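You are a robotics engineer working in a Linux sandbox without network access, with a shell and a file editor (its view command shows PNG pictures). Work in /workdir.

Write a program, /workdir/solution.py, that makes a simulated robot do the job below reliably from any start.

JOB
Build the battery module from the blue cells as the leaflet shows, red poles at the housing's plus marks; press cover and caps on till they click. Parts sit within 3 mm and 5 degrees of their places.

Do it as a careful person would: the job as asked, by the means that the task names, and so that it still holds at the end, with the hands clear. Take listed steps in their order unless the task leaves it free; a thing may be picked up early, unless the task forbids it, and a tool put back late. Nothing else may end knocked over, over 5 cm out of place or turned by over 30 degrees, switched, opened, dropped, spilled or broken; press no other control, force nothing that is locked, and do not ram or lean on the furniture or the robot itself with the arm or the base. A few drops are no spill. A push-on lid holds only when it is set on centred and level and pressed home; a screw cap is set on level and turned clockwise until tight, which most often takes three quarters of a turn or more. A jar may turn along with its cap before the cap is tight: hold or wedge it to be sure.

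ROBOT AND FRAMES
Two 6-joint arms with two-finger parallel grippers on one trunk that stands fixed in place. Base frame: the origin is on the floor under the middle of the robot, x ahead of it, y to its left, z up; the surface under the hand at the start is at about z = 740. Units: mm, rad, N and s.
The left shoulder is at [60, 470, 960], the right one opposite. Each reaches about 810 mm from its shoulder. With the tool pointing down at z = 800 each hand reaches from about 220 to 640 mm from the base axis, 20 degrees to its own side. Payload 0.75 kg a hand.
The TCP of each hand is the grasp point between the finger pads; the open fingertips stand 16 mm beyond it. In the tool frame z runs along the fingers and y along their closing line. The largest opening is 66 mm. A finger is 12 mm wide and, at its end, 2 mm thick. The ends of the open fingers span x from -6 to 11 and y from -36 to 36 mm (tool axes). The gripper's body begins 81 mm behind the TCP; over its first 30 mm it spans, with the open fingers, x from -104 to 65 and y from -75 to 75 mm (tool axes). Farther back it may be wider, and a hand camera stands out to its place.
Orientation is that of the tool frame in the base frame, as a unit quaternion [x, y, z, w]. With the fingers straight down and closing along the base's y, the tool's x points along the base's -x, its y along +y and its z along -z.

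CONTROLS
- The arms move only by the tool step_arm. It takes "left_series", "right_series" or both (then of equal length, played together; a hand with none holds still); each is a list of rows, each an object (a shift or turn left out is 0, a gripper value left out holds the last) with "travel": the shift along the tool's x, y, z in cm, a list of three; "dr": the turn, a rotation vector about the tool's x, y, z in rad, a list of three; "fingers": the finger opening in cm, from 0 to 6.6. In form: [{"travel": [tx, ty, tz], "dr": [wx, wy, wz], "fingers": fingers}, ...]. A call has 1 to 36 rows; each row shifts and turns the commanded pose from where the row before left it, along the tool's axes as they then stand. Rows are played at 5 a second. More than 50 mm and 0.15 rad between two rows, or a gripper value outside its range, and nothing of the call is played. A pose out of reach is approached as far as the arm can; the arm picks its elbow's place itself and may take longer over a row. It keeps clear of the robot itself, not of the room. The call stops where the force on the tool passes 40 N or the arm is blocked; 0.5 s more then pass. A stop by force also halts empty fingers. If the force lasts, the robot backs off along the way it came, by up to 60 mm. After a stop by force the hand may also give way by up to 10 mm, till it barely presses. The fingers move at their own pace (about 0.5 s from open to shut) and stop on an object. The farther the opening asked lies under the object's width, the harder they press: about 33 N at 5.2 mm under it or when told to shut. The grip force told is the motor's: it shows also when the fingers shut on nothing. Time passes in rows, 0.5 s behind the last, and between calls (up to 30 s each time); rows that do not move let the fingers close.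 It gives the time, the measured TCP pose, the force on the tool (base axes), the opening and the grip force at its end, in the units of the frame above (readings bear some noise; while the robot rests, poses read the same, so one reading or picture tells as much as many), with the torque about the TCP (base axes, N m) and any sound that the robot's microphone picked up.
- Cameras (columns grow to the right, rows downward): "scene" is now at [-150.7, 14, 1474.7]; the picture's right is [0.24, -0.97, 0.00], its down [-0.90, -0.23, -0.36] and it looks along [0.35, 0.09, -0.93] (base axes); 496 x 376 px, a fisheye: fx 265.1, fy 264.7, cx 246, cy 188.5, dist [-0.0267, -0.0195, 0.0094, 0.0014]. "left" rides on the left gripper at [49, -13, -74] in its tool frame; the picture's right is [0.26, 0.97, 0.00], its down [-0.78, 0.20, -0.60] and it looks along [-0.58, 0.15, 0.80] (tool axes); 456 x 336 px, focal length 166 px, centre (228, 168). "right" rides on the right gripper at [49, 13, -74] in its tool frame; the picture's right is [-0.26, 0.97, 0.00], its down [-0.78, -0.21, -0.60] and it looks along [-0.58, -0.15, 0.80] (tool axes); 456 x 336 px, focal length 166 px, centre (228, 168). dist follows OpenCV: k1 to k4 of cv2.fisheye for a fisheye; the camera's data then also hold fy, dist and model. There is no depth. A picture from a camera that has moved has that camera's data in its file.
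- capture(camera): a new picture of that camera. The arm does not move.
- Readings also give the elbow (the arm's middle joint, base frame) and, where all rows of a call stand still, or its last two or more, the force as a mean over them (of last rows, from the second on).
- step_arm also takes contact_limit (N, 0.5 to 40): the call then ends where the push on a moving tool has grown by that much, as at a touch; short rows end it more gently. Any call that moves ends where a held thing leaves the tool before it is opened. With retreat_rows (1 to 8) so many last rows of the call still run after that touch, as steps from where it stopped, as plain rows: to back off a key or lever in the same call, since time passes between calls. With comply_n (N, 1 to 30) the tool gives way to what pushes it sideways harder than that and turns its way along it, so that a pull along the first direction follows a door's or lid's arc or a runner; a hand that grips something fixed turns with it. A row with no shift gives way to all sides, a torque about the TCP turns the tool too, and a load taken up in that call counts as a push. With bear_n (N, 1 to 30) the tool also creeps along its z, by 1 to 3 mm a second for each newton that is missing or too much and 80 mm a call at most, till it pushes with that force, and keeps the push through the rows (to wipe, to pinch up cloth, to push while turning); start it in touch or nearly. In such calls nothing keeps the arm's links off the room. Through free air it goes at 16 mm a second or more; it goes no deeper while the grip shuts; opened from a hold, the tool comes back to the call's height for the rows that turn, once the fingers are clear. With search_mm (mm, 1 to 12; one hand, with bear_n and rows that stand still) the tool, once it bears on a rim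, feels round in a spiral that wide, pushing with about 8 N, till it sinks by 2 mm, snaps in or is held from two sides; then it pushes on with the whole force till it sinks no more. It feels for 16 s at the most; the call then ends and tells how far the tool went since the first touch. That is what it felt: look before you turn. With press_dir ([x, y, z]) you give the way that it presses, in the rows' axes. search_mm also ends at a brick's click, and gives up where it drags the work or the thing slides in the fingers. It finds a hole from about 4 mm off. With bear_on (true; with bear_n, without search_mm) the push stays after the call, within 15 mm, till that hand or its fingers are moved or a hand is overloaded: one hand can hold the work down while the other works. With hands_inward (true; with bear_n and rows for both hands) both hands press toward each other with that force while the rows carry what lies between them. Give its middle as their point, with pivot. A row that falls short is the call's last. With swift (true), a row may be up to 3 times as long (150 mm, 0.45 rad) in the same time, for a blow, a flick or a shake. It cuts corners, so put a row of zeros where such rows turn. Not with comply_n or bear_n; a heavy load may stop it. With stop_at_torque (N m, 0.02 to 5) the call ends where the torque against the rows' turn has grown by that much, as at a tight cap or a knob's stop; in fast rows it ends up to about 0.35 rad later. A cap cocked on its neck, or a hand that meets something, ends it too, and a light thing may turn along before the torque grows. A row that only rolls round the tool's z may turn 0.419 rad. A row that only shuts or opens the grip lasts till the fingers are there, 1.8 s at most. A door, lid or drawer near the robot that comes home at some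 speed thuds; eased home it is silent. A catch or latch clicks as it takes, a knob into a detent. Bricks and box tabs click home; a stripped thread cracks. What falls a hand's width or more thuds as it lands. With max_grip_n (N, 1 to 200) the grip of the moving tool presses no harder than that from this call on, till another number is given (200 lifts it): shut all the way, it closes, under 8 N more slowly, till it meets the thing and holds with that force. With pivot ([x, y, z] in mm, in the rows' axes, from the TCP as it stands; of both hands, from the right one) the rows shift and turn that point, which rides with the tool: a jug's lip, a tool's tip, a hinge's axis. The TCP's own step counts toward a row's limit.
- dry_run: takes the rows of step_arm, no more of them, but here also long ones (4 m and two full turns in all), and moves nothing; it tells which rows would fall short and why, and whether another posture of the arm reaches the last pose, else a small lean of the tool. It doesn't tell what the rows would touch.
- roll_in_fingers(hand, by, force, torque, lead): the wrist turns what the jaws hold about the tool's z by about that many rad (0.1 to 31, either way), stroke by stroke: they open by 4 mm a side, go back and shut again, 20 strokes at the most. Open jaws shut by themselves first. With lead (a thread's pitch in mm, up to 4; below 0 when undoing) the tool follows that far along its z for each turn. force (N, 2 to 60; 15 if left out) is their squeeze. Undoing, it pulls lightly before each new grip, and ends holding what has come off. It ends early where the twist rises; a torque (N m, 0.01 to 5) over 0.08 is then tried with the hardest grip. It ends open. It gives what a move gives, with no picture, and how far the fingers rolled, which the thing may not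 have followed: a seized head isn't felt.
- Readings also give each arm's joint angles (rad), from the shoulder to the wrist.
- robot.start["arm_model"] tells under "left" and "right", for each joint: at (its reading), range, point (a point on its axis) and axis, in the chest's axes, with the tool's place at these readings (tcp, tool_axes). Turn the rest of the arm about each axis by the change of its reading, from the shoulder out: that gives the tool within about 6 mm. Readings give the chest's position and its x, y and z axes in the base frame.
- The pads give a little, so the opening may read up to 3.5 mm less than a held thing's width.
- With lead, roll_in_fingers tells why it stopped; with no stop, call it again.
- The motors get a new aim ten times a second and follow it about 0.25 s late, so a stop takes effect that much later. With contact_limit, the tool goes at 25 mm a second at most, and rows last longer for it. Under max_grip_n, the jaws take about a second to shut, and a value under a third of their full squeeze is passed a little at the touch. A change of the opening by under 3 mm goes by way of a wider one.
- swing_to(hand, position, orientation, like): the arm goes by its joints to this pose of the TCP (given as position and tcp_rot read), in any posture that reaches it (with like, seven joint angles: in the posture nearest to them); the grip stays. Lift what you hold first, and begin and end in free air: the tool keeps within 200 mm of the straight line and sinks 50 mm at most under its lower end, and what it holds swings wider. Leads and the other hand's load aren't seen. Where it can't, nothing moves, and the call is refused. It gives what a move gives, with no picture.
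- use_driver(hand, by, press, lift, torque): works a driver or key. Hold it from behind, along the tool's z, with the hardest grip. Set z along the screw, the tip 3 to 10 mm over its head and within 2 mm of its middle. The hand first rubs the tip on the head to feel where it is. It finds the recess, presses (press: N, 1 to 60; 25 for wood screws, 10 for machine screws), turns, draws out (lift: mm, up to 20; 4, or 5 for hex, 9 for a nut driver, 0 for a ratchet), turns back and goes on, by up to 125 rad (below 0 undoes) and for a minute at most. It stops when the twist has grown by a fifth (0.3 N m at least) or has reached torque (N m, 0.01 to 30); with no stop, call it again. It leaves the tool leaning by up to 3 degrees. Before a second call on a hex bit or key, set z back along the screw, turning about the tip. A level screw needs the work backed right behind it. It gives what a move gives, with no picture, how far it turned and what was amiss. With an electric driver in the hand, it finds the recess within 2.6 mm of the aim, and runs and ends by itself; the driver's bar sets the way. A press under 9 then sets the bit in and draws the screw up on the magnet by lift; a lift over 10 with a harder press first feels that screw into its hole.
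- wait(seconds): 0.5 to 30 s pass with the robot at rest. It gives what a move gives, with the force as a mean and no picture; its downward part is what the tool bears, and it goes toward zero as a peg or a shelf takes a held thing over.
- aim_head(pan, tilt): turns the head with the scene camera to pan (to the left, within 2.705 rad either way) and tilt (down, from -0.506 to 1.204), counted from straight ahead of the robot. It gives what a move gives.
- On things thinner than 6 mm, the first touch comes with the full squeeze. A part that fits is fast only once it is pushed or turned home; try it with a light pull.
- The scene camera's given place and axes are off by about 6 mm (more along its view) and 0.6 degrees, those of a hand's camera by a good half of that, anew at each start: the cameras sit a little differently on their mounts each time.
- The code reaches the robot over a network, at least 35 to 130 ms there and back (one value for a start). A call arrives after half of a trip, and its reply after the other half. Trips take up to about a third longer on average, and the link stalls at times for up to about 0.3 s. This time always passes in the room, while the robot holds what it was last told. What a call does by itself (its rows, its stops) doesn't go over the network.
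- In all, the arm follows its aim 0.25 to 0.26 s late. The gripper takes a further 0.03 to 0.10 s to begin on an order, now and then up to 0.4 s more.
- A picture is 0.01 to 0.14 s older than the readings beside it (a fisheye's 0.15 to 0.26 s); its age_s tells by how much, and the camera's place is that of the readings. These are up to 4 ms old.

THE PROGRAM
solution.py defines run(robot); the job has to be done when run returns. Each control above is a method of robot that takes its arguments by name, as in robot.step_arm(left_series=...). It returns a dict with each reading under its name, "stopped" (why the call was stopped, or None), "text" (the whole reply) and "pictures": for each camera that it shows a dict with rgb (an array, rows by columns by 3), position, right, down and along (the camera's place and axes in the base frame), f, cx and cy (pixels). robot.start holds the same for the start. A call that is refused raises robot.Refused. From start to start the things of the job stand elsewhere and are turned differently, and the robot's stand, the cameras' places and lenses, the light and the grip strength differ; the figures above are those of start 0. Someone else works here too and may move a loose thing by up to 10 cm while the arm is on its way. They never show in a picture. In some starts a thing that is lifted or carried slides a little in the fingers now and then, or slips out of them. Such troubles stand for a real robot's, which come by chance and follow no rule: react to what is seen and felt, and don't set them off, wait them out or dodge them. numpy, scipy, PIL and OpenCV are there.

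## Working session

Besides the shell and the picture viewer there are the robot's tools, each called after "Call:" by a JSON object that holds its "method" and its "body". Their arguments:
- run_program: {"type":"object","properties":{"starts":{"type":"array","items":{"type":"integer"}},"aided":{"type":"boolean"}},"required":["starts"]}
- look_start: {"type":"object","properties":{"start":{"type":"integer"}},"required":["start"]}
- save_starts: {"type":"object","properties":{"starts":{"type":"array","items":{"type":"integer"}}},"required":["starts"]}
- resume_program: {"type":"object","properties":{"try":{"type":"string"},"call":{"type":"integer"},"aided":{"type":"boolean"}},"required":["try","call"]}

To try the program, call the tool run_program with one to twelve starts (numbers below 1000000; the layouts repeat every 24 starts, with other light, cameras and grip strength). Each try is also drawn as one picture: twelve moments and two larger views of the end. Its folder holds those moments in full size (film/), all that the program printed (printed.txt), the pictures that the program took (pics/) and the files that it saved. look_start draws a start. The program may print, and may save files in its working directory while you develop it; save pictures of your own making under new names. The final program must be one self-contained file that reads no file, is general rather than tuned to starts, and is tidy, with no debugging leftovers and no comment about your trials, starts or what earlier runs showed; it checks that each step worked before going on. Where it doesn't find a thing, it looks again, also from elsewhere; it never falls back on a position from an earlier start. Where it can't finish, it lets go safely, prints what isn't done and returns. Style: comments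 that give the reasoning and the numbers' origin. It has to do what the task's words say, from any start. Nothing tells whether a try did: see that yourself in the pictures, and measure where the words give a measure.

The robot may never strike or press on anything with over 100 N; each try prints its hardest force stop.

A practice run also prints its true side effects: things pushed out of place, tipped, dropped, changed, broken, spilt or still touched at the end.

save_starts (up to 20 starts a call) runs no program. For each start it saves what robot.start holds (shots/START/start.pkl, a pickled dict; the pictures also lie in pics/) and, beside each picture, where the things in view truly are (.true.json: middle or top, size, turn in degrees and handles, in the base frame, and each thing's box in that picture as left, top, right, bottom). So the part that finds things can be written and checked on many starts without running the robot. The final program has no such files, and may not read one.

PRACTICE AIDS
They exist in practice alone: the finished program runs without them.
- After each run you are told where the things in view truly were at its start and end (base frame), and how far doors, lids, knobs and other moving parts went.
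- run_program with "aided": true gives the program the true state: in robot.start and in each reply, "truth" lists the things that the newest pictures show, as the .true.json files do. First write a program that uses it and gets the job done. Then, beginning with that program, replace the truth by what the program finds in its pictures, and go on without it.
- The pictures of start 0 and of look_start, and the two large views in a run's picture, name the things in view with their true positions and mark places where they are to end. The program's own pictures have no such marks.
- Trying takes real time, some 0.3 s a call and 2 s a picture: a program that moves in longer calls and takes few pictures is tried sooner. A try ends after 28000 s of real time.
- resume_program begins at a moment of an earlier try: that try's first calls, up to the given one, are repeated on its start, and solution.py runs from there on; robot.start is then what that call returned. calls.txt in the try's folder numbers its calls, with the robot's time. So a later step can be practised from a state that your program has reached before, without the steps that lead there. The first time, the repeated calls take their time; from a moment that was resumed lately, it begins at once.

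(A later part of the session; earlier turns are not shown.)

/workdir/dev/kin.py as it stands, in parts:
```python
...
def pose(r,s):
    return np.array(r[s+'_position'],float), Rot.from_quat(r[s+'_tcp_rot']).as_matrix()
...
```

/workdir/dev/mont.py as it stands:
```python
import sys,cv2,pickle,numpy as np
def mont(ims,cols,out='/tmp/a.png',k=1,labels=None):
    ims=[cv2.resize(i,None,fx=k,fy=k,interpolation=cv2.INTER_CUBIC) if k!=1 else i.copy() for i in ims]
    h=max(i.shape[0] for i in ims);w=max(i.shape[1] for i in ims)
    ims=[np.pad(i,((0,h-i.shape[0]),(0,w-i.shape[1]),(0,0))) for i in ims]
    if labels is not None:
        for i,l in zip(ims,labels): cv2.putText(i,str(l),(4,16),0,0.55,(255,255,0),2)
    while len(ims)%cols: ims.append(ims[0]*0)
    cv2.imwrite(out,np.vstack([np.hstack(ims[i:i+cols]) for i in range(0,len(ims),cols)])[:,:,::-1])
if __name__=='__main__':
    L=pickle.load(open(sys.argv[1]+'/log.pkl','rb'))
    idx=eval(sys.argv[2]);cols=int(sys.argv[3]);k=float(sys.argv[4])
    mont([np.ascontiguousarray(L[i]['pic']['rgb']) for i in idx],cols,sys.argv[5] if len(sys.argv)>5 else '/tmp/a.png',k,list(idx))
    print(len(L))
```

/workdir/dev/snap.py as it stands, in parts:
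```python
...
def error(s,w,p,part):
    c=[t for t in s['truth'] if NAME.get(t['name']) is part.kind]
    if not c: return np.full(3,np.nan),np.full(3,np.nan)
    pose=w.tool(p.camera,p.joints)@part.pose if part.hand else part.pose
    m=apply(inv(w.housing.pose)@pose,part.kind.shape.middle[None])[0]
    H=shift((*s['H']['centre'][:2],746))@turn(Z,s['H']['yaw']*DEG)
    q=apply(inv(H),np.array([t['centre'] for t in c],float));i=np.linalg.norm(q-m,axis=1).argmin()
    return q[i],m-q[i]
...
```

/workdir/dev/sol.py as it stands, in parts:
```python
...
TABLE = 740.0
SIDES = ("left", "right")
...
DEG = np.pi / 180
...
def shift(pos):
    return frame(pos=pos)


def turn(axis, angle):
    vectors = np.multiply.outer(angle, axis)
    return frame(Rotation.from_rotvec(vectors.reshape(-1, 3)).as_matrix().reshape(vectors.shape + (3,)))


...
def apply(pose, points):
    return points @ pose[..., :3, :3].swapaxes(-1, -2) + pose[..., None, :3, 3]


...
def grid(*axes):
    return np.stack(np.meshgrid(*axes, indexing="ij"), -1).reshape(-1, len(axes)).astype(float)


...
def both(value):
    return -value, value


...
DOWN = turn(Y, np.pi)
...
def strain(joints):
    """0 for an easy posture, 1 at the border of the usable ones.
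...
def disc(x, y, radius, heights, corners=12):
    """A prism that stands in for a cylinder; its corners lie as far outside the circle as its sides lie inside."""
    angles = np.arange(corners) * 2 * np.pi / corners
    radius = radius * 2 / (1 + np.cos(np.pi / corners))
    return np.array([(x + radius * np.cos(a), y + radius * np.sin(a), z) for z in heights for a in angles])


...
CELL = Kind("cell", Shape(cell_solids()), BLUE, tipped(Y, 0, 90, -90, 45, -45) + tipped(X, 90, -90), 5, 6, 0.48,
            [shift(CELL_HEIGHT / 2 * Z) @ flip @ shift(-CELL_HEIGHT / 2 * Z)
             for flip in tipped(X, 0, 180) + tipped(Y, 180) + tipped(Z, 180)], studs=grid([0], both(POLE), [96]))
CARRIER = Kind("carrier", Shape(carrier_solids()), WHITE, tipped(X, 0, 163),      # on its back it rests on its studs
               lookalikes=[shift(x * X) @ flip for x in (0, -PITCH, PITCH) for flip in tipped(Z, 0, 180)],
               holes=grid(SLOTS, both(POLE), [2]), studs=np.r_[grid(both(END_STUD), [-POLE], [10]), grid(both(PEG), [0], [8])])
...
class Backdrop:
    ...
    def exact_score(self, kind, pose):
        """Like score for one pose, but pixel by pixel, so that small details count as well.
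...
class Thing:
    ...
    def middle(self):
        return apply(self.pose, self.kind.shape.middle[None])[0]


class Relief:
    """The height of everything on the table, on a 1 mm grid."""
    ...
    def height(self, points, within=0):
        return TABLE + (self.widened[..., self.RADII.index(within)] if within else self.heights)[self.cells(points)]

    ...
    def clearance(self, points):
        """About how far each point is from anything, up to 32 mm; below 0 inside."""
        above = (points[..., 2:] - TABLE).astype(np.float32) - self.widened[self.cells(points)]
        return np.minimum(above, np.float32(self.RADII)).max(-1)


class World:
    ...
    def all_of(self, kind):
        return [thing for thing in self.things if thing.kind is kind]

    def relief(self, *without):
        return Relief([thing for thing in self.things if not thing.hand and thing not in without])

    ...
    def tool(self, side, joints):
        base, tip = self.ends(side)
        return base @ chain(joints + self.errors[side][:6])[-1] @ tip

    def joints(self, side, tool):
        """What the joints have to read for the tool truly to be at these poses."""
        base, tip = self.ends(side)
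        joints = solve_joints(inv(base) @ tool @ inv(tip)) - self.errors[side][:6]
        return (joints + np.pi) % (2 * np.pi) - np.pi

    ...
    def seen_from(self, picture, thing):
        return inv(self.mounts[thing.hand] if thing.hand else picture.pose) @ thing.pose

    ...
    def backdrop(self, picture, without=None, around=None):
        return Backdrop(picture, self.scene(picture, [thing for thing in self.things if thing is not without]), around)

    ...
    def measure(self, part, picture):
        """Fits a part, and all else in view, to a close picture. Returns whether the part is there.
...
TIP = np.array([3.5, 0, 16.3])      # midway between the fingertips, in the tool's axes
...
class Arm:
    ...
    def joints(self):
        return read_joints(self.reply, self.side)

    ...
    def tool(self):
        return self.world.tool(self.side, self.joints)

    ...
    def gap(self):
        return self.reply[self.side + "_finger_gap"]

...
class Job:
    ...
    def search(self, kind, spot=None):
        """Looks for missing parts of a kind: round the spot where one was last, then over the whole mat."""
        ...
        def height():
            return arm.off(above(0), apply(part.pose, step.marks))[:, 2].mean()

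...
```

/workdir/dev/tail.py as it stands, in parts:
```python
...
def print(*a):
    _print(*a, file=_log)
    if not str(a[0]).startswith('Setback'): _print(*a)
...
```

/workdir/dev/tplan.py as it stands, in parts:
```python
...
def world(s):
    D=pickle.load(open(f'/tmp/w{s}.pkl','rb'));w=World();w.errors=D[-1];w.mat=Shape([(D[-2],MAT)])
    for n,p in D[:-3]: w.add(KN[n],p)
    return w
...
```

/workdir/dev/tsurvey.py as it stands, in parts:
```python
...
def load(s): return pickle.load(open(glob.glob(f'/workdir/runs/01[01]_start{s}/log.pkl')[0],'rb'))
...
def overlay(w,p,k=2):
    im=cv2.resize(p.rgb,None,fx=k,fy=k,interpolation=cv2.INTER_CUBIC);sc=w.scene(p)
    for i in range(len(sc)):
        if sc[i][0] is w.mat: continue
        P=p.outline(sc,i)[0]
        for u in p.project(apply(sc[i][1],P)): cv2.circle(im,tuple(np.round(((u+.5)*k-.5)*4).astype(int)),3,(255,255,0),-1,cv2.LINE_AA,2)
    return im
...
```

```bash
cd /workdir; cat dev/grip1.py dev/ex.py dev/exp_limit.py; ls runs/012* | head -20; python3 -c "
import pickle
L=pickle.load(open('/workdir/runs/'+__import__('os').popen('ls runs | grep ^012').read().split()[0]+'/log.pkl','rb'))
for l in L: print({k:(v if not isinstance(v,dict) else {a:b for a,b in v.items() if 'gap' in a or 'position' in a}) for k,v in l.items() if k!='pic'})
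" | cut -c1-260
```

```text
import pickle
from vis0 import *
from kin import pose
from mont import mont
L=pickle.load(open('../runs/012_start4/log.pkl','rb'));ims=[]
for l in L:
    v=View(l['pic']);p,R=pose(l['r'],'left');d=p-v.pose[:3,3];d[2]=0;D=np.linalg.norm(d);d/=D;r=np.cross(d,[0,0,1])
    U,Z=np.meshgrid(np.arange(-130,130,.55),np.arange(200,-40,-.55))
    uv=v.project(apply(inv(v.pose),p+U[...,None]*r+Z[...,None]*[0,0,1])).astype(np.float32)
    im=cv2.remap((255*(v.rgb/255.)**.6).astype(np.uint8),uv,None,cv2.INTER_CUBIC)
    for u in range(-120,130,20): cv2.line(im,(int((u+130)/.55),0),(int((u+130)/.55),999),(255,255,0) if u==0 else (0,200,255),1) if u%40==0 else 0
    for z in range(0,200,40): cv2.line(im,(0,int((200-z)/.55)),(999,int((200-z)/.55)),(0,200,255),1)
    a=R.T@d;cv2.putText(im,'view dir in tool %.0f deg D %.0f'%(np.degrees(np.arctan2(a[1],a[0])),D),(4,16),0,.5,(255,0,0),2);ims.append(im)
mont(ims[:8],4);mont(ims[8:],4,'/tmp/b.png')
import numpy as np,time,pickle
from kin import *
np.set_printoptions(precision=2,suppress=True,linewidth=160)
class Ex:
    def __init__(s,robot): s.robot=robot; s.r=robot.start; s.log=[]
    def rep(s,side,p,R,tag):
        p1,R1=pose(s.r,side)
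        print(tag,side,'goal',np.array(p),'err',p1-p,np.degrees(Rot.from_matrix(R1@R.T).as_rotvec()),s.r['stopped'],s.r[side+'_ft_force'],'q',q6(s.r,side),'t',s.r['time_s'])
    def go(s,side,p,R,**kw):
        p0,R0=pose(s.r,side)
        s.r=s.robot.step_arm(**{side+'_series':rows(p0,R0,np.array(p,float),R)},**kw)
        s.rep(side,p,R,'go')
    def swing(s,side,p,R,like=None):
        kw={} if like is None else {'like':q7(like)}
        try:
            s.r=s.robot.swing_to(hand=side,position=[float(x) for x in p],orientation=[float(x) for x in Rot.from_matrix(R).as_quat()],**kw)
        except s.robot.Refused as e:
            print('refused',p,e); return False
        s.rep(side,p,R,'swing'); return True
    def grip(s,side,w,**kw):
        s.r=s.robot.step_arm(**{side+'_series':[{'fingers':w/10}]},**kw)
        print('grip',w,s.r[side+'_finger_gap'],s.r[side+'_grip_force'])
    def cap(s,c):
        x=s.robot.capture(camera=c)
        s.log.append(dict(cam=c,pic=x['pictures'][c],r={k:v for k,v in s.r.items() if k not in('pictures','text')},truth=x.get('truth')))
        return x['pictures'][c]
    def save(s): pickle.dump(s.log,open('log.pkl','wb'))


def run(robot):
    job = Job(robot); w = job.world
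    w.mat = Shape([(grid((200, 900), (-600, 700), (735, 739)), MAT)])
    for side in SIDES: job.park(side)
    arm = job.arms['right']
    q = np.array([-0.05, 0.9, 0.9, 0.3, 0.5, 0.])
    arm.travel(w.tool('right', q))
    for j2, j3 in ((1.15, .6), (1.2, .55), (1.215, .5), (1.23, .45), (1.24, .42), (1.25, .4), (1.27, .38)):
        t = np.array([-0.05, j2, j3, 0.3, 0.5, 0.])
        arm.play(np.array([[-0.05, j2 - .07, j3 + .05, 0.3, 0.5, 0.]]), GENTLE)
        r = arm.play(t[None], GENTLE)
        print(j2, j3, (arm.joints - t).round(3), arm.aim.round(3), r, arm.tool[:3, 3].round(), [k for k in arm.reply if k not in robot.start and k not in ('text', 'stopped')])
calls.txt
film
film.png
log.pkl
pics
printed.txt
solution.py
{'cam': 'right', 'r': {'left_position': [428.8, 123.3, 975.4], 'left_finger_gap': 66.0, 'right_position': [411.9, -49.9, 1038.2], 'right_finger_gap': 66.0, 'chest position': [-0.1, -0.1, 959.9]}, 'truth': [{'name': 'blue cell', 'centre': [345.0, 220.0, 797.0],
{'cam': 'right', 'r': {'left_position': [428.5, 123.1, 975.7], 'left_finger_gap': 66.0, 'right_position': [412.0, -49.8, 1038.3], 'right_finger_gap': 66.0, 'chest position': [-0.1, -0.1, 959.9]}, 'truth': [{'name': 'blue cell', 'centre': [345.0, 220.0, 797.0],
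{'cam': 'right', 'r': {'left_position': [428.7, 123.1, 975.4], 'left_finger_gap': 66.0, 'right_position': [412.0, -49.5, 1038.6], 'right_finger_gap': 66.0, 'chest position': [-0.1, -0.1, 959.9]}, 'truth': [{'name': 'blue cell', 'centre': [345.0, 220.0, 797.0],
{'cam': 'right', 'r': {'left_position': [428.9, 122.9, 975.7], 'left_finger_gap': 66.0, 'right_position': [412.0, -49.3, 1038.7], 'right_finger_gap': 66.0, 'chest position': [-0.1, -0.1, 959.9]}, 'truth': [{'name': 'blue cell', 'centre': [345.0, 220.0, 797.0],
{'cam': 'right', 'r': {'left_position': [429.6, 121.8, 975.7], 'left_finger_gap': 66.0, 'right_position': [412.0, -49.1, 1038.8], 'right_finger_gap': 66.0, 'chest position': [-0.1, -0.1, 959.9]}, 'truth': [{'name': 'blue cell', 'centre': [345.0, 220.0, 797.0],
{'cam': 'right', 'r': {'left_position': [430.0, 122.0, 975.6], 'left_finger_gap': 66.0, 'right_position': [412.1, -49.0, 1038.8], 'right_finger_gap': 66.0, 'chest position': [-0.1, -0.1, 959.9]}, 'truth': [{'name': 'blue cell', 'centre': [345.0, 220.0, 797.0],
{'cam': 'right', 'r': {'left_position': [430.4, 121.7, 974.6], 'left_finger_gap': 66.0, 'right_position': [412.1, -48.9, 1038.7], 'right_finger_gap': 66.0, 'chest position': [-0.1, -0.1, 959.9]}, 'truth': [{'name': 'blue cell', 'centre': [345.0, 220.0, 797.0],
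{'cam': 'right', 'r': {'left_position': [429.0, 121.6, 975.0], 'left_finger_gap': 66.0, 'right_position': [412.1, -48.8, 1038.7], 'right_finger_gap': 66.0, 'chest position': [-0.1, -0.1, 959.9]}, 'truth': [{'name': 'blue cell', 'centre': [345.0, 220.0, 797.0],
{'cam': 'right', 'r': {'left_position': [430.7, 121.3, 975.6], 'left_finger_gap': 0.0, 'right_position': [412.1, -48.7, 1038.8], 'right_finger_gap': 66.0, 'chest position': [-0.1, -0.1, 959.9]}, 'truth': [{'name': 'blue cell', 'centre': [345.0, 220.0, 797.0], 
{'cam': 'right', 'r': {'left_position': [429.7, 121.3, 975.5], 'left_finger_gap': 0.0, 'right_position': [412.1, -48.6, 1038.8], 'right_finger_gap': 66.0, 'chest position': [-0.1, -0.1, 959.9]}, 'truth': [{'name': 'blue cell', 'centre': [345.0, 220.0, 797.0], 
{'cam': 'right', 'r': {'left_position': [429.3, 121.0, 974.4], 'left_finger_gap': 0.0, 'right_position': [412.1, -48.5, 1038.8], 'right_finger_gap': 66.0, 'chest position': [-0.1, -0.1, 959.9]}, 'truth': [{'name': 'blue cell', 'centre': [345.0, 220.0, 797.0], 
{'cam': 'right', 'r': {'left_position': [430.6, 121.2, 974.5], 'left_finger_gap': 0.0, 'right_position': [412.0, -48.4, 1038.8], 'right_finger_gap': 66.0, 'chest position': [-0.1, -0.1, 959.9]}, 'truth': [{'name': 'blue cell', 'centre': [345.0, 220.0, 797.0], 
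{'cam': 'right', 'r': {'left_position': [428.4, 122.1, 974.4], 'left_finger_gap': 0.0, 'right_position': [412.0, -48.2, 1038.8], 'right_finger_gap': 66.0, 'chest position': [-0.1, -0.1, 959.9]}, 'truth': [{'name': 'blue cell', 'centre': [345.0, 220.0, 797.0], 
{'cam': 'right', 'r': {'left_position': [428.8, 121.7, 974.4], 'left_finger_gap': 0.0, 'right_position': [412.0, -48.1, 1038.8], 'right_finger_gap': 66.0, 'chest position': [-0.1, -0.1, 959.9]}, 'truth': [{'name': 'blue cell', 'centre': [345.0, 220.0, 797.0], 
{'cam': 'right', 'r': {'left_position': [429.0, 121.6, 974.4], 'left_finger_gap': 0.0, 'right_position': [412.0, -48.0, 1038.8], 'right_finger_gap': 66.0, 'chest position': [-0.1, -0.1, 959.9]}, 'truth': [{'name': 'blue cell', 'centre': [345.0, 220.0, 797.0], 
{'cam': 'right', 'r': {'left_position': [429.1, 121.3, 974.4], 'left_finger_gap': 0.0, 'right_position': [412.0, -47.9, 1038.8], 'right_finger_gap': 66.0, 'chest position': [-0.1, -0.1, 959.9]}, 'truth': [{'name': 'blue cell', 'centre': [345.0, 220.0, 797.0], 
```

```bash
cd /workdir/dev; python3 grip1.py; python3 -c "
import cv2,numpy as np
a=cv2.imread('/tmp/a.png');b=cv2.imread('/tmp/b.png');h=a.shape[0]//2
m=np.vstack([a[:h],b[:h]]);cv2.imwrite('/tmp/m.png',cv2.resize(m,None,fx=.8,fy=.8,interpolation=cv2.INTER_AREA))"
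```

```text
(no output)
```

View /tmp/m.png

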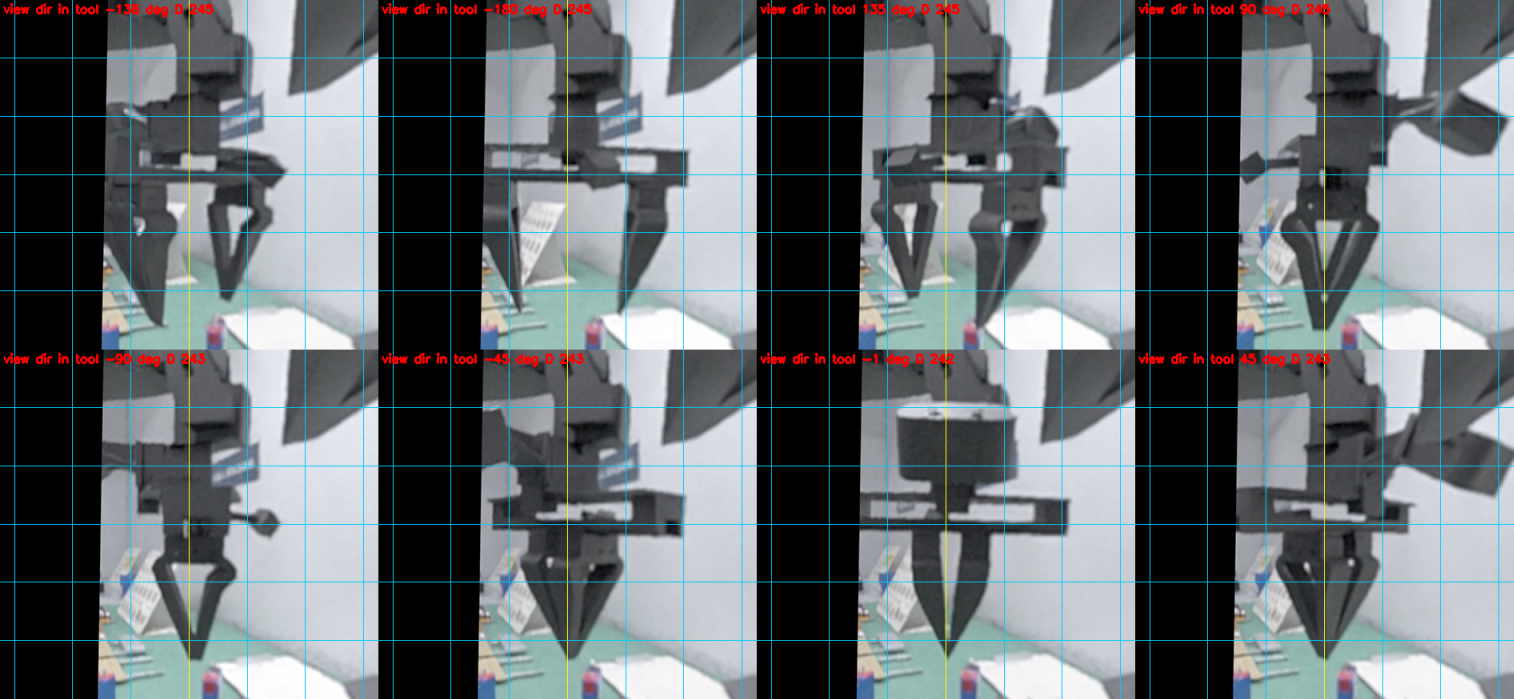

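```bash
cd /workdir/dev; cat > t14.py <<'EOF'
from tplan import *
from scipy.spatial import cKDTree
def dense(gap):
    back,ac,outer,sign=grid(np.arange(0,88,4),np.linspace(-1,1,7),(0,1),both(1)).T
    th=np.where(outer,np.minimum(2.5+.44*back,26),.1*back);w=np.interp(back,(0,62,70,88),(5.5,29,22,20))
    F=np.c_[3.5+ac*w,sign*(gap/2+th),16.3-back]
    return np.vstack([F,grid(np.linspace(-17,17,5),np.linspace(-75,75,31),(-72,-84,-96)),grid((45,54,63),np.linspace(0,24,4),(-72,-80,-90)),grid((45,54,63),-np.linspace(0,24,4),(-72,-80,-90)),
      grid(np.linspace(-118,-30,12),np.linspace(-22,22,6),(-92,-115,-137)),disc(0,0,35,np.arange(-135,-240,-10),12)])
def cloud(rel,c):
    o=grid(np.arange(-200,200,1.),np.arange(-250,250,1.))+c[:2].round();h=rel.height(o).reshape(400,500).astype(float)
    lo=cv2.erode(h,np.ones((3,3)));P=[np.c_[o,h.ravel()][(h>740).ravel()]]
    for z in range(741,860,1):
        m=((h>z)&(lo<z)).ravel();P.append(np.c_[o[m],np.full(m.sum(),z)])
    return cKDTree(np.vstack(P))
rng=np.random.default_rng(0)
for s,xy,wo in ((59,(575,17),0),(61,(575,44),0),(61,(575,44),1),(71,(604,-8),0)):
    w=world(s);part=min(w.things,key=lambda t:np.linalg.norm(t.middle[:2]-xy));rel=w.relief(part,*(w.all_of(CELL) if wo else []));tree=cloud(rel,part.middle);P=dense(22);P=P[P[:,2]<-5]
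    for side in SIDES:
      for rmax in (20,27,35,45):
        def ev(x):
            yaw,lean,roll=x.T*DEG
            T=shift(np.c_[np.tile(part.middle[:2],(len(x),1)),TABLE+2+5*abs(np.sin(lean))+6.5*abs(np.sin(roll))])@turn(Z,yaw)@turn(X,roll)@turn(Y,lean)@DOWN@shift(-TIP)
            st=np.maximum(strain(w.joints(side,T)),strain(w.joints(side,shift(45*Z)@T)));r=np.full(len(x),-50.)-st
            ok=np.flatnonzero((st<.95)&(abs(x[:,2])<=rmax));W=apply(T[ok],P);c=rel.clearance(W).min(1);r[ok]=c
            for k,Wk in zip(ok[c>0],W[c>0]): r[k]=min(tree.query(Wk,distance_upper_bound=20)[0].min(),Wk[:,2].min()-TABLE,20)
            return r,T
        x=rng.uniform((0,-70,-rmax),(360,70,rmax),(6000,3))
        for sc in (6,3,2,1,.5):
            r,T=ev(x);x=x[np.argsort(-r)[:10]];x=np.r_[x,np.repeat(x,12,0)+sc*rng.normal(size=(120,3))]
        r,T=ev(x);k=r.argmax()
        if r[k]>0: print(s,wo,side,rmax,'clear %.1f'%r[k],x[k].round(),T[k,:3,2].round(2).tolist(),flush=True)
EOF
OMP_NUM_THREADS=1 timeout 550 python3 t14.py
```

```text
59 0 left 20 clear 4.5 [264. -50.  14.] [0.08, -0.78, -0.62]
59 0 left 27 clear 6.2 [259. -46.  18.] [0.08, -0.74, -0.67]
59 0 left 35 clear 6.0 [146.  26.  33.] [0.09, -0.65, -0.76]
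59 0 left 45 clear 6.0 [260. -47.  17.] [0.08, -0.75, -0.65]
59 0 right 27 clear 5.1 [  4. -22.  27.] [0.35, 0.44, -0.83]
59 0 right 35 clear 6.6 [ -0. -19.  30.] [0.32, 0.47, -0.82]
59 0 right 45 clear 9.4 [179.  11. -36.] [0.21, 0.57, -0.79]
61 0 left 20 clear 5.7 [ 92.  12. -15.] [0.26, -0.2, -0.94]
61 0 left 27 clear 5.7 [ 94.  13. -14.] [0.26, -0.21, -0.94]
61 0 left 35 clear 2.1 [103.  20.  -7.] [0.19, -0.3, -0.93]
61 0 left 45 clear 4.8 [ 90.  11. -17.] [0.29, -0.19, -0.94]
61 1 left 20 clear 10.1 [  3. -18. -11.] [0.32, -0.17, -0.93]
61 1 left 27 clear 10.1 [360. -20.  -9.] [0.35, -0.15, -0.93]
61 1 left 35 clear 9.9 [  1. -20. -10.] [0.34, -0.15, -0.93]
61 1 left 45 clear 9.3 [129.  29.  24.] [0.03, -0.6, -0.8]
71 0 left 20 clear 0.4 [301. -52.  -5.] [0.36, -0.71, -0.61]
71 0 right 20 clear 4.3 [231.  34.   0.] [0.36, 0.43, -0.83]
71 0 right 27 clear 3.9 [225.  35. -11.] [0.3, 0.52, -0.8]
71 0 right 35 clear 4.3 [330. -10.  34.] [0.43, 0.38, -0.82]
71 0 right 45 clear 5.4 [327.  -8.  34.] [0.42, 0.38, -0.82]
```

```bash
cd /workdir/dev; sed -n '1,/^rng=/p' t14.py | sed 's/from tplan import \*/from snap import */' > t15.py; cat >> t15.py <<'EOF'
import sys,ast,re
from mont import mont
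run,n,call=sys.argv[1],int(sys.argv[2]),sys.argv[3]
s,w,p,part=load(f'/workdir/runs/{run}/snap{n:03d}.pkl');w.measure(part,p)
L=open(f'/workdir/runs/{run}/trace.txt').read().split('\n');i=next(i for i,l in enumerate(L) if f'#{call} t' in l)
q=np.array(ast.literal_eval(re.search(r' at (\[.*?\]) aim',L[i+1])[1]));gap=float(re.search(r'gap([\d.]+)',L[i])[1])
T=w.tool(p.camera,q);P=dense(gap);W=apply(T,P)
for t in w.things:
    if np.linalg.norm(t.middle[:2]-T[:2,3])<220:
        rel=Relief([t]);d,_=cloud(rel,T[:3,3]).query(W);k=d.argmin();print(t.kind.name,t.middle,'up %.2f'%t.pose[2,2],'%.1f'%d[k],P[k],W[k])
print([(t['name'],t['centre'],t['tilt']) for t in s['truth'] if np.linalg.norm(np.array(t['centre'][:2])-T[:2,3])<200])
mont([overlay(w,p,2)],1,'/tmp/m.png')
EOF
export OMP_NUM_THREADS=1; python3 t15.py 018_start143 2 52 | cut -c1-300; python3 t15.py 018_start133 1 46 | cut -c1-300; ls ../runs/018_start133/film
```

```text
housing [494.7  62.3 789.5] up 1.00 1.6 [ 17. -60. -72.] [524.6  52.7 795.5]
leaflet [784.6 -17.7 874.3] up 1.00 56.1 [ 17.  75. -72.] [646.9 107.8 810.9]
cell [601.5 192.5 789.4] up 1.00 32.1 [  30.8   17.8 -155. ] [560.5 150.1 844. ]
copper strap [612.3  13.  744.1] up 1.00 6.8 [  9.  -12.5  16.3] [603.3   6.2 753.5]
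silver strap [600.7 -94.8 745.1] up 1.00 87.4 [ -2.  -15.   16.3] [602.9  -1.4 761.9]
[('blue cell', [593.0, 179.0, 791.0], 0), ('copper strap', [602.0, -2.0, 745.0], 0), ('silver strap', [589.0, -108.0, 745.0], 0)]
housing [486.7  -5.4 789.5] up 1.00 5.2 [-24.7  38.5 -43.7] [524.2  69.  795. ]
leaflet [781.1  42.4 873.7] up 1.00 94.5 [ -2.  -14.9  16.3] [592.1  37.6 757.9]
cell [542.2 141.2 782.9] up 0.68 12.5 [-78.  22. -92.] [525.9 133.7 830.4]
copper strap [374.9 115.  745.1] up 1.00 119.5 [-17.  75. -72.] [481.7  64.9 814.4]
red cap [578.2  36.4 749.6] up 1.00 3.5 [ -3.5 -12.8  12.3] [589.   39.8 760.7]
black cap [399.5 -71.1 749.7] up 1.00 140.0 [ 17.  75. -72.] [482.7  32.1 823.1]
[('blue cell', [540.0, 146.0, 783.0], 47), ('red pole cap', [576.0, 42.0, 750.0], 0), ('module housing', [484.0, -1.0, 793.0], 0)]
00_0s.png
01_35s.png
02_68s.png
03_142s.png
04_220s.png
05_313s.png
06_397s.png
07_556s.png
08_785s.png
09_1038s.png
10_1164s.png
11_1339s.png
```

View /tmp/m.png

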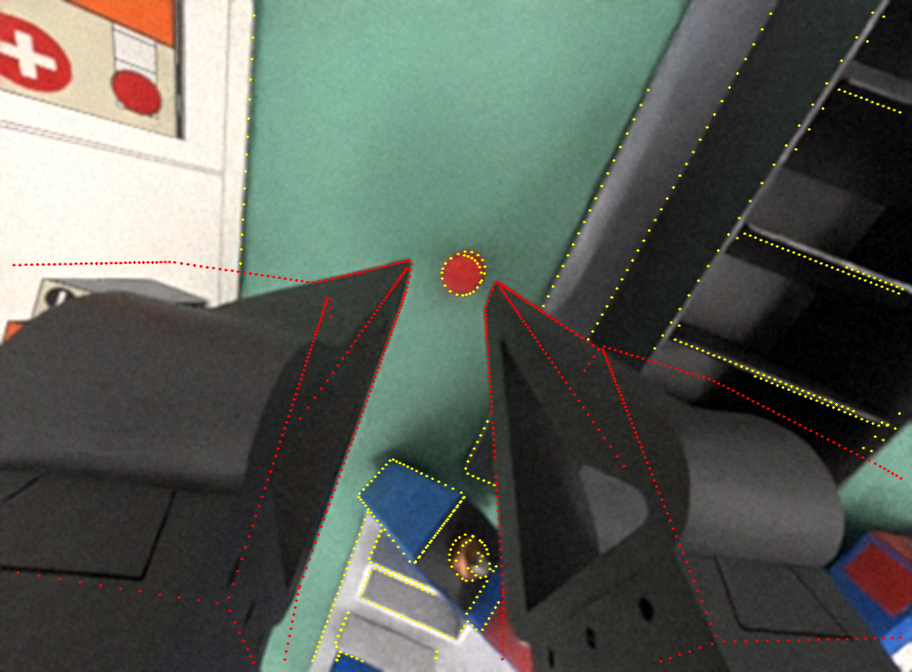

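```bash
cd /workdir/dev; cat tlook.py; cat > t16.py <<'EOF'
from snap import *
import sys,re
flip=shift(1.9*Z)@turn(X,np.pi)@shift(-1.9*Z)
LA={CELL:CELL.lookalikes,CARRIER:[c@f for f in (np.eye(4),flip) for c in CARRIER.lookalikes]}
out=[]
for d in sorted(glob.glob(sys.argv[1])):
    for l in open(d+'/trace.txt'):
        m=re.search(r'look#(\d+) (carrier|cell) held=(\w+) ok=True',l)
        if not m or (m[2]=='cell' and int(m[1])%3): continue
        s,w,p,part=load(f'{d}/snap{int(m[1]):03d}.pkl');w.measure(part,p)
        pose=p.pose@w.seen_from(p,part);sh=part.kind.shape
        b=w.backdrop(p,part,(apply(pose,sh.middle[None])[0],sh.radius+30))
        g=np.array([b.exact_score(part.kind,pose@c)[:2] for c in LA[part.kind]])
        out.append((d[-12:],int(m[1]),m[2],m[3],g[0,1],g[0,0],g[1:,0]-g[0,0],error(s,w,p,part)[1]))
pickle.dump(out,open(sys.argv[2],'wb'))
EOF
export OMP_NUM_THREADS=1; (python3 t16.py '../runs/018_start1[23][0-3]' /tmp/a.pkl &  python3 t16.py '../runs/018_start1[2-4][4-9]' /tmp/b.pkl; wait) 2>&1 | tail -5
cat > /tmp/s.py <<'EOF'
import pickle,numpy as np
np.set_printoptions(precision=0,suppress=True,linewidth=200)
o=pickle.load(open('/tmp/a.pkl','rb'))+pickle.load(open('/tmp/b.pkl','rb'))
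c=[x for x in o if x[2]=='cell'];c.sort(key=lambda x:-x[6].max()/(x[4]+200));print(len(c))
for x in c[:8]:print(*x[:4],'%d %d'%x[4:6],x[6],x[7])
c=[x for x in o if x[2]=='carrier' and '128' not in x[0]];c.sort(key=lambda x:-x[6].max()/(x[4]+200));print(len(c))
for x in c[:14]:print(*x[:4],'%d %d'%x[4:6],x[6],x[7])
print()
for x in [x for x in o if x[2]=='carrier' and '128' in x[0]][:18]:print(*x[:4],'%d %d'%x[4:6],x[6],x[7])
EOF
python3 /tmp/s.py
```

```text
import sys,time
from snap import *
# offline: every saved look again with World.measure; prints the ones that fail or are far off
fs=[f for pat in sys.argv[1].split(',') for f in sorted(glob.glob(f'/workdir/runs/{pat}/snap*.pkl'))][::int(sys.argv[2]) if len(sys.argv)>2 else 1]
R=[]
for f in fs:
    s,w,p,part=load(f);e0=error(s,w,p,part)[1];seen=[];ob=w.observe
    w.observe=lambda p:(seen.append(ob(p)),seen[-1])[1]
    t=time.time();ok=w.measure(part,p);q,e=error(s,w,p,part);pr=w.presence(part,[p])
    R.append((part.kind.name,bool(part.hand),ok,e,time.time()-t))
    if not ok or np.abs(e).max()>3 or len(seen)>1: print(f[-15:-4],part.kind.name,part.hand,ok,'e0',e0,'e',e,'ag',np.array([a.get(part,-1) for a in seen])*10,'pr %.2f'%pr,flush=True)
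for k in sorted({r[:2] for r in R}):
    E=np.array([r[3] for r in R if r[:2]==k and r[2] and np.abs(r[3]).max()<6]);print(k,len(E),'mean',E.mean(0),'sd',E.std(0))
print('time',np.mean([r[4] for r in R]))
144
018_start136 45 cell True 21160 24131 [   -22. -24682. -20528.] [-0. -0. -1.]
018_start122 45 cell True 23884 40660 [  -286. -18253. -23102.] [-0. -1. -0.]
018_start122 48 cell True 14192 26996 [ -2500. -14885. -15301.] [-1. -0.  1.]
018_start131 48 cell True 10124 16493 [-5629. -3152. -9524.] [-1.  1.  0.]
018_start134 21 cell True 9008 8134 [-3149. -6799. -3268.] [ 1. -3. -1.]
018_start134 24 cell True 7972 3357 [-3698. -5812. -3687.] [ 1. -1. -1.]
018_start121 12 cell True 10680 17657 [ -5409. -13281. -14116.] [-0. -0. -0.]
018_start134 12 cell True 10140 13699 [ -5617. -12952. -12996.] [-1.  0.  0.]
46
018_start136 56 carrier True 29424 14234 [-2175.   380.  -286. -2859. -2992. -1677. -1677.   -83.   -83. -2370. -2370.] [ 0.  0. -0.]
018_start121 48 carrier True 23396 13039 [-1822.  -506.  -530. -4197. -4631. -1413. -1413.     3.     3. -4670. -4670.] [0. 0. 1.]
018_start123 48 carrier True 22364 18987 [-233. -295. -519. -957. -486.  -81.  -81. -177. -177. -415. -415.] [-0. -1.  0.]
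018_start120 41 carrier False 13376 9256 [ -173.  -763. -1508.  -433.  -391.   -51.   -51.  -995.  -995.  -351.  -351.] [-1.  0.  0.]
018_start120 45 carrier False 13524 9166 [ -148. -1054.  -604.  -145.  -147.   -93.   -93.  -236.  -236.   -64.   -64.] [ 0. -0.  0.]
018_start123 51 carrier False 13904 8290 [ -258.  -185.  -244. -1592. -1083.  -119.  -119.   -67.   -67.  -905.  -905.] [-1. -0.  0.]
018_start123 47 carrier False 13616 12638 [ -360.  -905. -1032. -1601.  -950.   -71.   -71.  -823.  -823.  -973.  -973.] [-0. -0.  0.]
018_start131 61 carrier False 15380 9195 [ -372.  -261.  -324. -1859. -2003.  -207.  -207.   -88.   -88. -1312. -1312.] [-0. -0.  0.]
018_start123 50 carrier True 21920 13780 [ -371.  -241.  -334. -1461.  -912.  -193.  -193.  -129.  -129.  -900.  -900.] [-1.  0. -0.]
018_start122 61 carrier False 16388 9974 [ -447.  -294.  -320. -1699. -2098.  -264.  -264.  -119.  -119. -1348. -1348.] [-1.  0.  1.]
018_start131 60 carrier True 25964 16914 [ -623.  -548.  -639. -1646. -1675.  -359.  -359.  -241.  -241. -1672. -1672.] [-0.  1. -1.]
018_start122 60 carrier True 27000 17866 [ -759.  -494.  -582. -1740. -1917.  -481.  -481.  -276.  -276. -1756. -1756.] [-1. -1.  1.]
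018_start123 49 carrier True 22412 12734 [ -564.  -740.  -870. -1380.  -954.  -262.  -262.  -709.  -709.  -901.  -897.] [ 0. -1.  1.]
018_start122 57 carrier False 15916 14845 [ -613. -1200. -1484. -2475. -2360.  -256.  -256. -1184. -1184. -1868. -1868.] [-0. -0. -0.]

018_start128 41 carrier False 15272 13640 [-2657. -4561. -4630. -5843. -5484. -1185. -1185. -4497. -4497. -5188. -5188.] [-0.  1.  0.]
018_start128 42 carrier False 13284 11171 [  -46. -1378. -1063.   450.    97.    -7.    -7.  -673.  -673.   275.   275.] [30. -0.  0.]
018_start128 43 carrier True 27340 17976 [  -65. -4669. -7389.   301.    -1.   -11.   -11. -3918. -3918.   153.   153.] [29. -1.  1.]
018_start128 44 carrier True 27200 14280 [  -23. -5743. -7211.   298.    54.   -29.   -29. -4848. -4848.   165.   165.] [-30.   0.   1.]
018_start128 48 carrier False 14232 11724 [    0.  -574.  -566. -3581. -3581.  1277. -1987.  -669.  -707. -4625. -4025.] [  2.  -3. -14.]
018_start128 52 carrier False 12580 10388 [  166. -2877. -3780.   652.   676.  1229.  1233. -2763. -2759.   707.   711.] [ 3. -2. 14.]
018_start128 53 carrier False 14088 12772 [  181.  -727.  -724. -1378. -1048.   574.   574.  -757.  -757. -1044. -1044.] [ 2. -2. 14.]
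018_start128 54 carrier True 23148 20951 [ -208. -2279. -2503. -1131. -1136.   678.   678. -1857. -1857. -1145. -1145.] [ 3. -2. 13.]
018_start128 55 carrier True 23088 19661 [  -66. -1873. -2130.  -852.  -786.   672.   672. -1516. -1516. -1042. -1042.] [-0. -0. 14.]
018_start128 56 carrier False 14144 12134 [ -146. -1188. -1554.  -533.  -534.   446.   446. -1189. -1189.  -562.  -562.] [-2.  3.  8.]
018_start128 57 carrier False 13596 11678 [ -135. -1767. -2181. -1344. -1336.   657.   657. -1754. -1754. -1395. -1395.] [-2.  4. 13.]
018_start128 58 carrier True 21620 16084 [ -273. -3283. -3675. -1399. -1902.  1175.  1175. -3028. -3028. -2020. -2020.] [-1.  4. 13.]
018_start128 59 carrier True 21576 10720 [ -175. -1633. -1900. -2194. -2411.   854.   854. -1380. -1380. -2424. -2424.] [-1. -0. 14.]
018_start128 60 carrier True 21648 9573 [ -129. -1070. -1232. -2437. -2624.   625.   625.  -475.  -475. -2698. -2698.] [-1.  0. 14.]
018_start128 61 carrier True 21620 10003 [ -141. -1505. -1751. -2330. -2507.   746.   746. -1110. -1110. -2575. -2575.] [-1. -0. 14.]
018_start128 62 carrier True 21756 8992 [ -120. -1099. -1268. -2620. -2825.   652.   652.  -563.  -563. -2903. -2903.] [-0. -1. 14.]
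018_start128 63 carrier True 21724 10146 [ -136. -1371. -1434. -2593. -2804.   663.   663.  -768.  -768. -2880. -2880.] [-1.  0. 15.]
018_start128 64 carrier True 21848 9400 [ -133.  -790.  -904. -2755. -2977.   653.   653.  -202.  -202. -3034. -3034.] [-0.  0. 15.]
```

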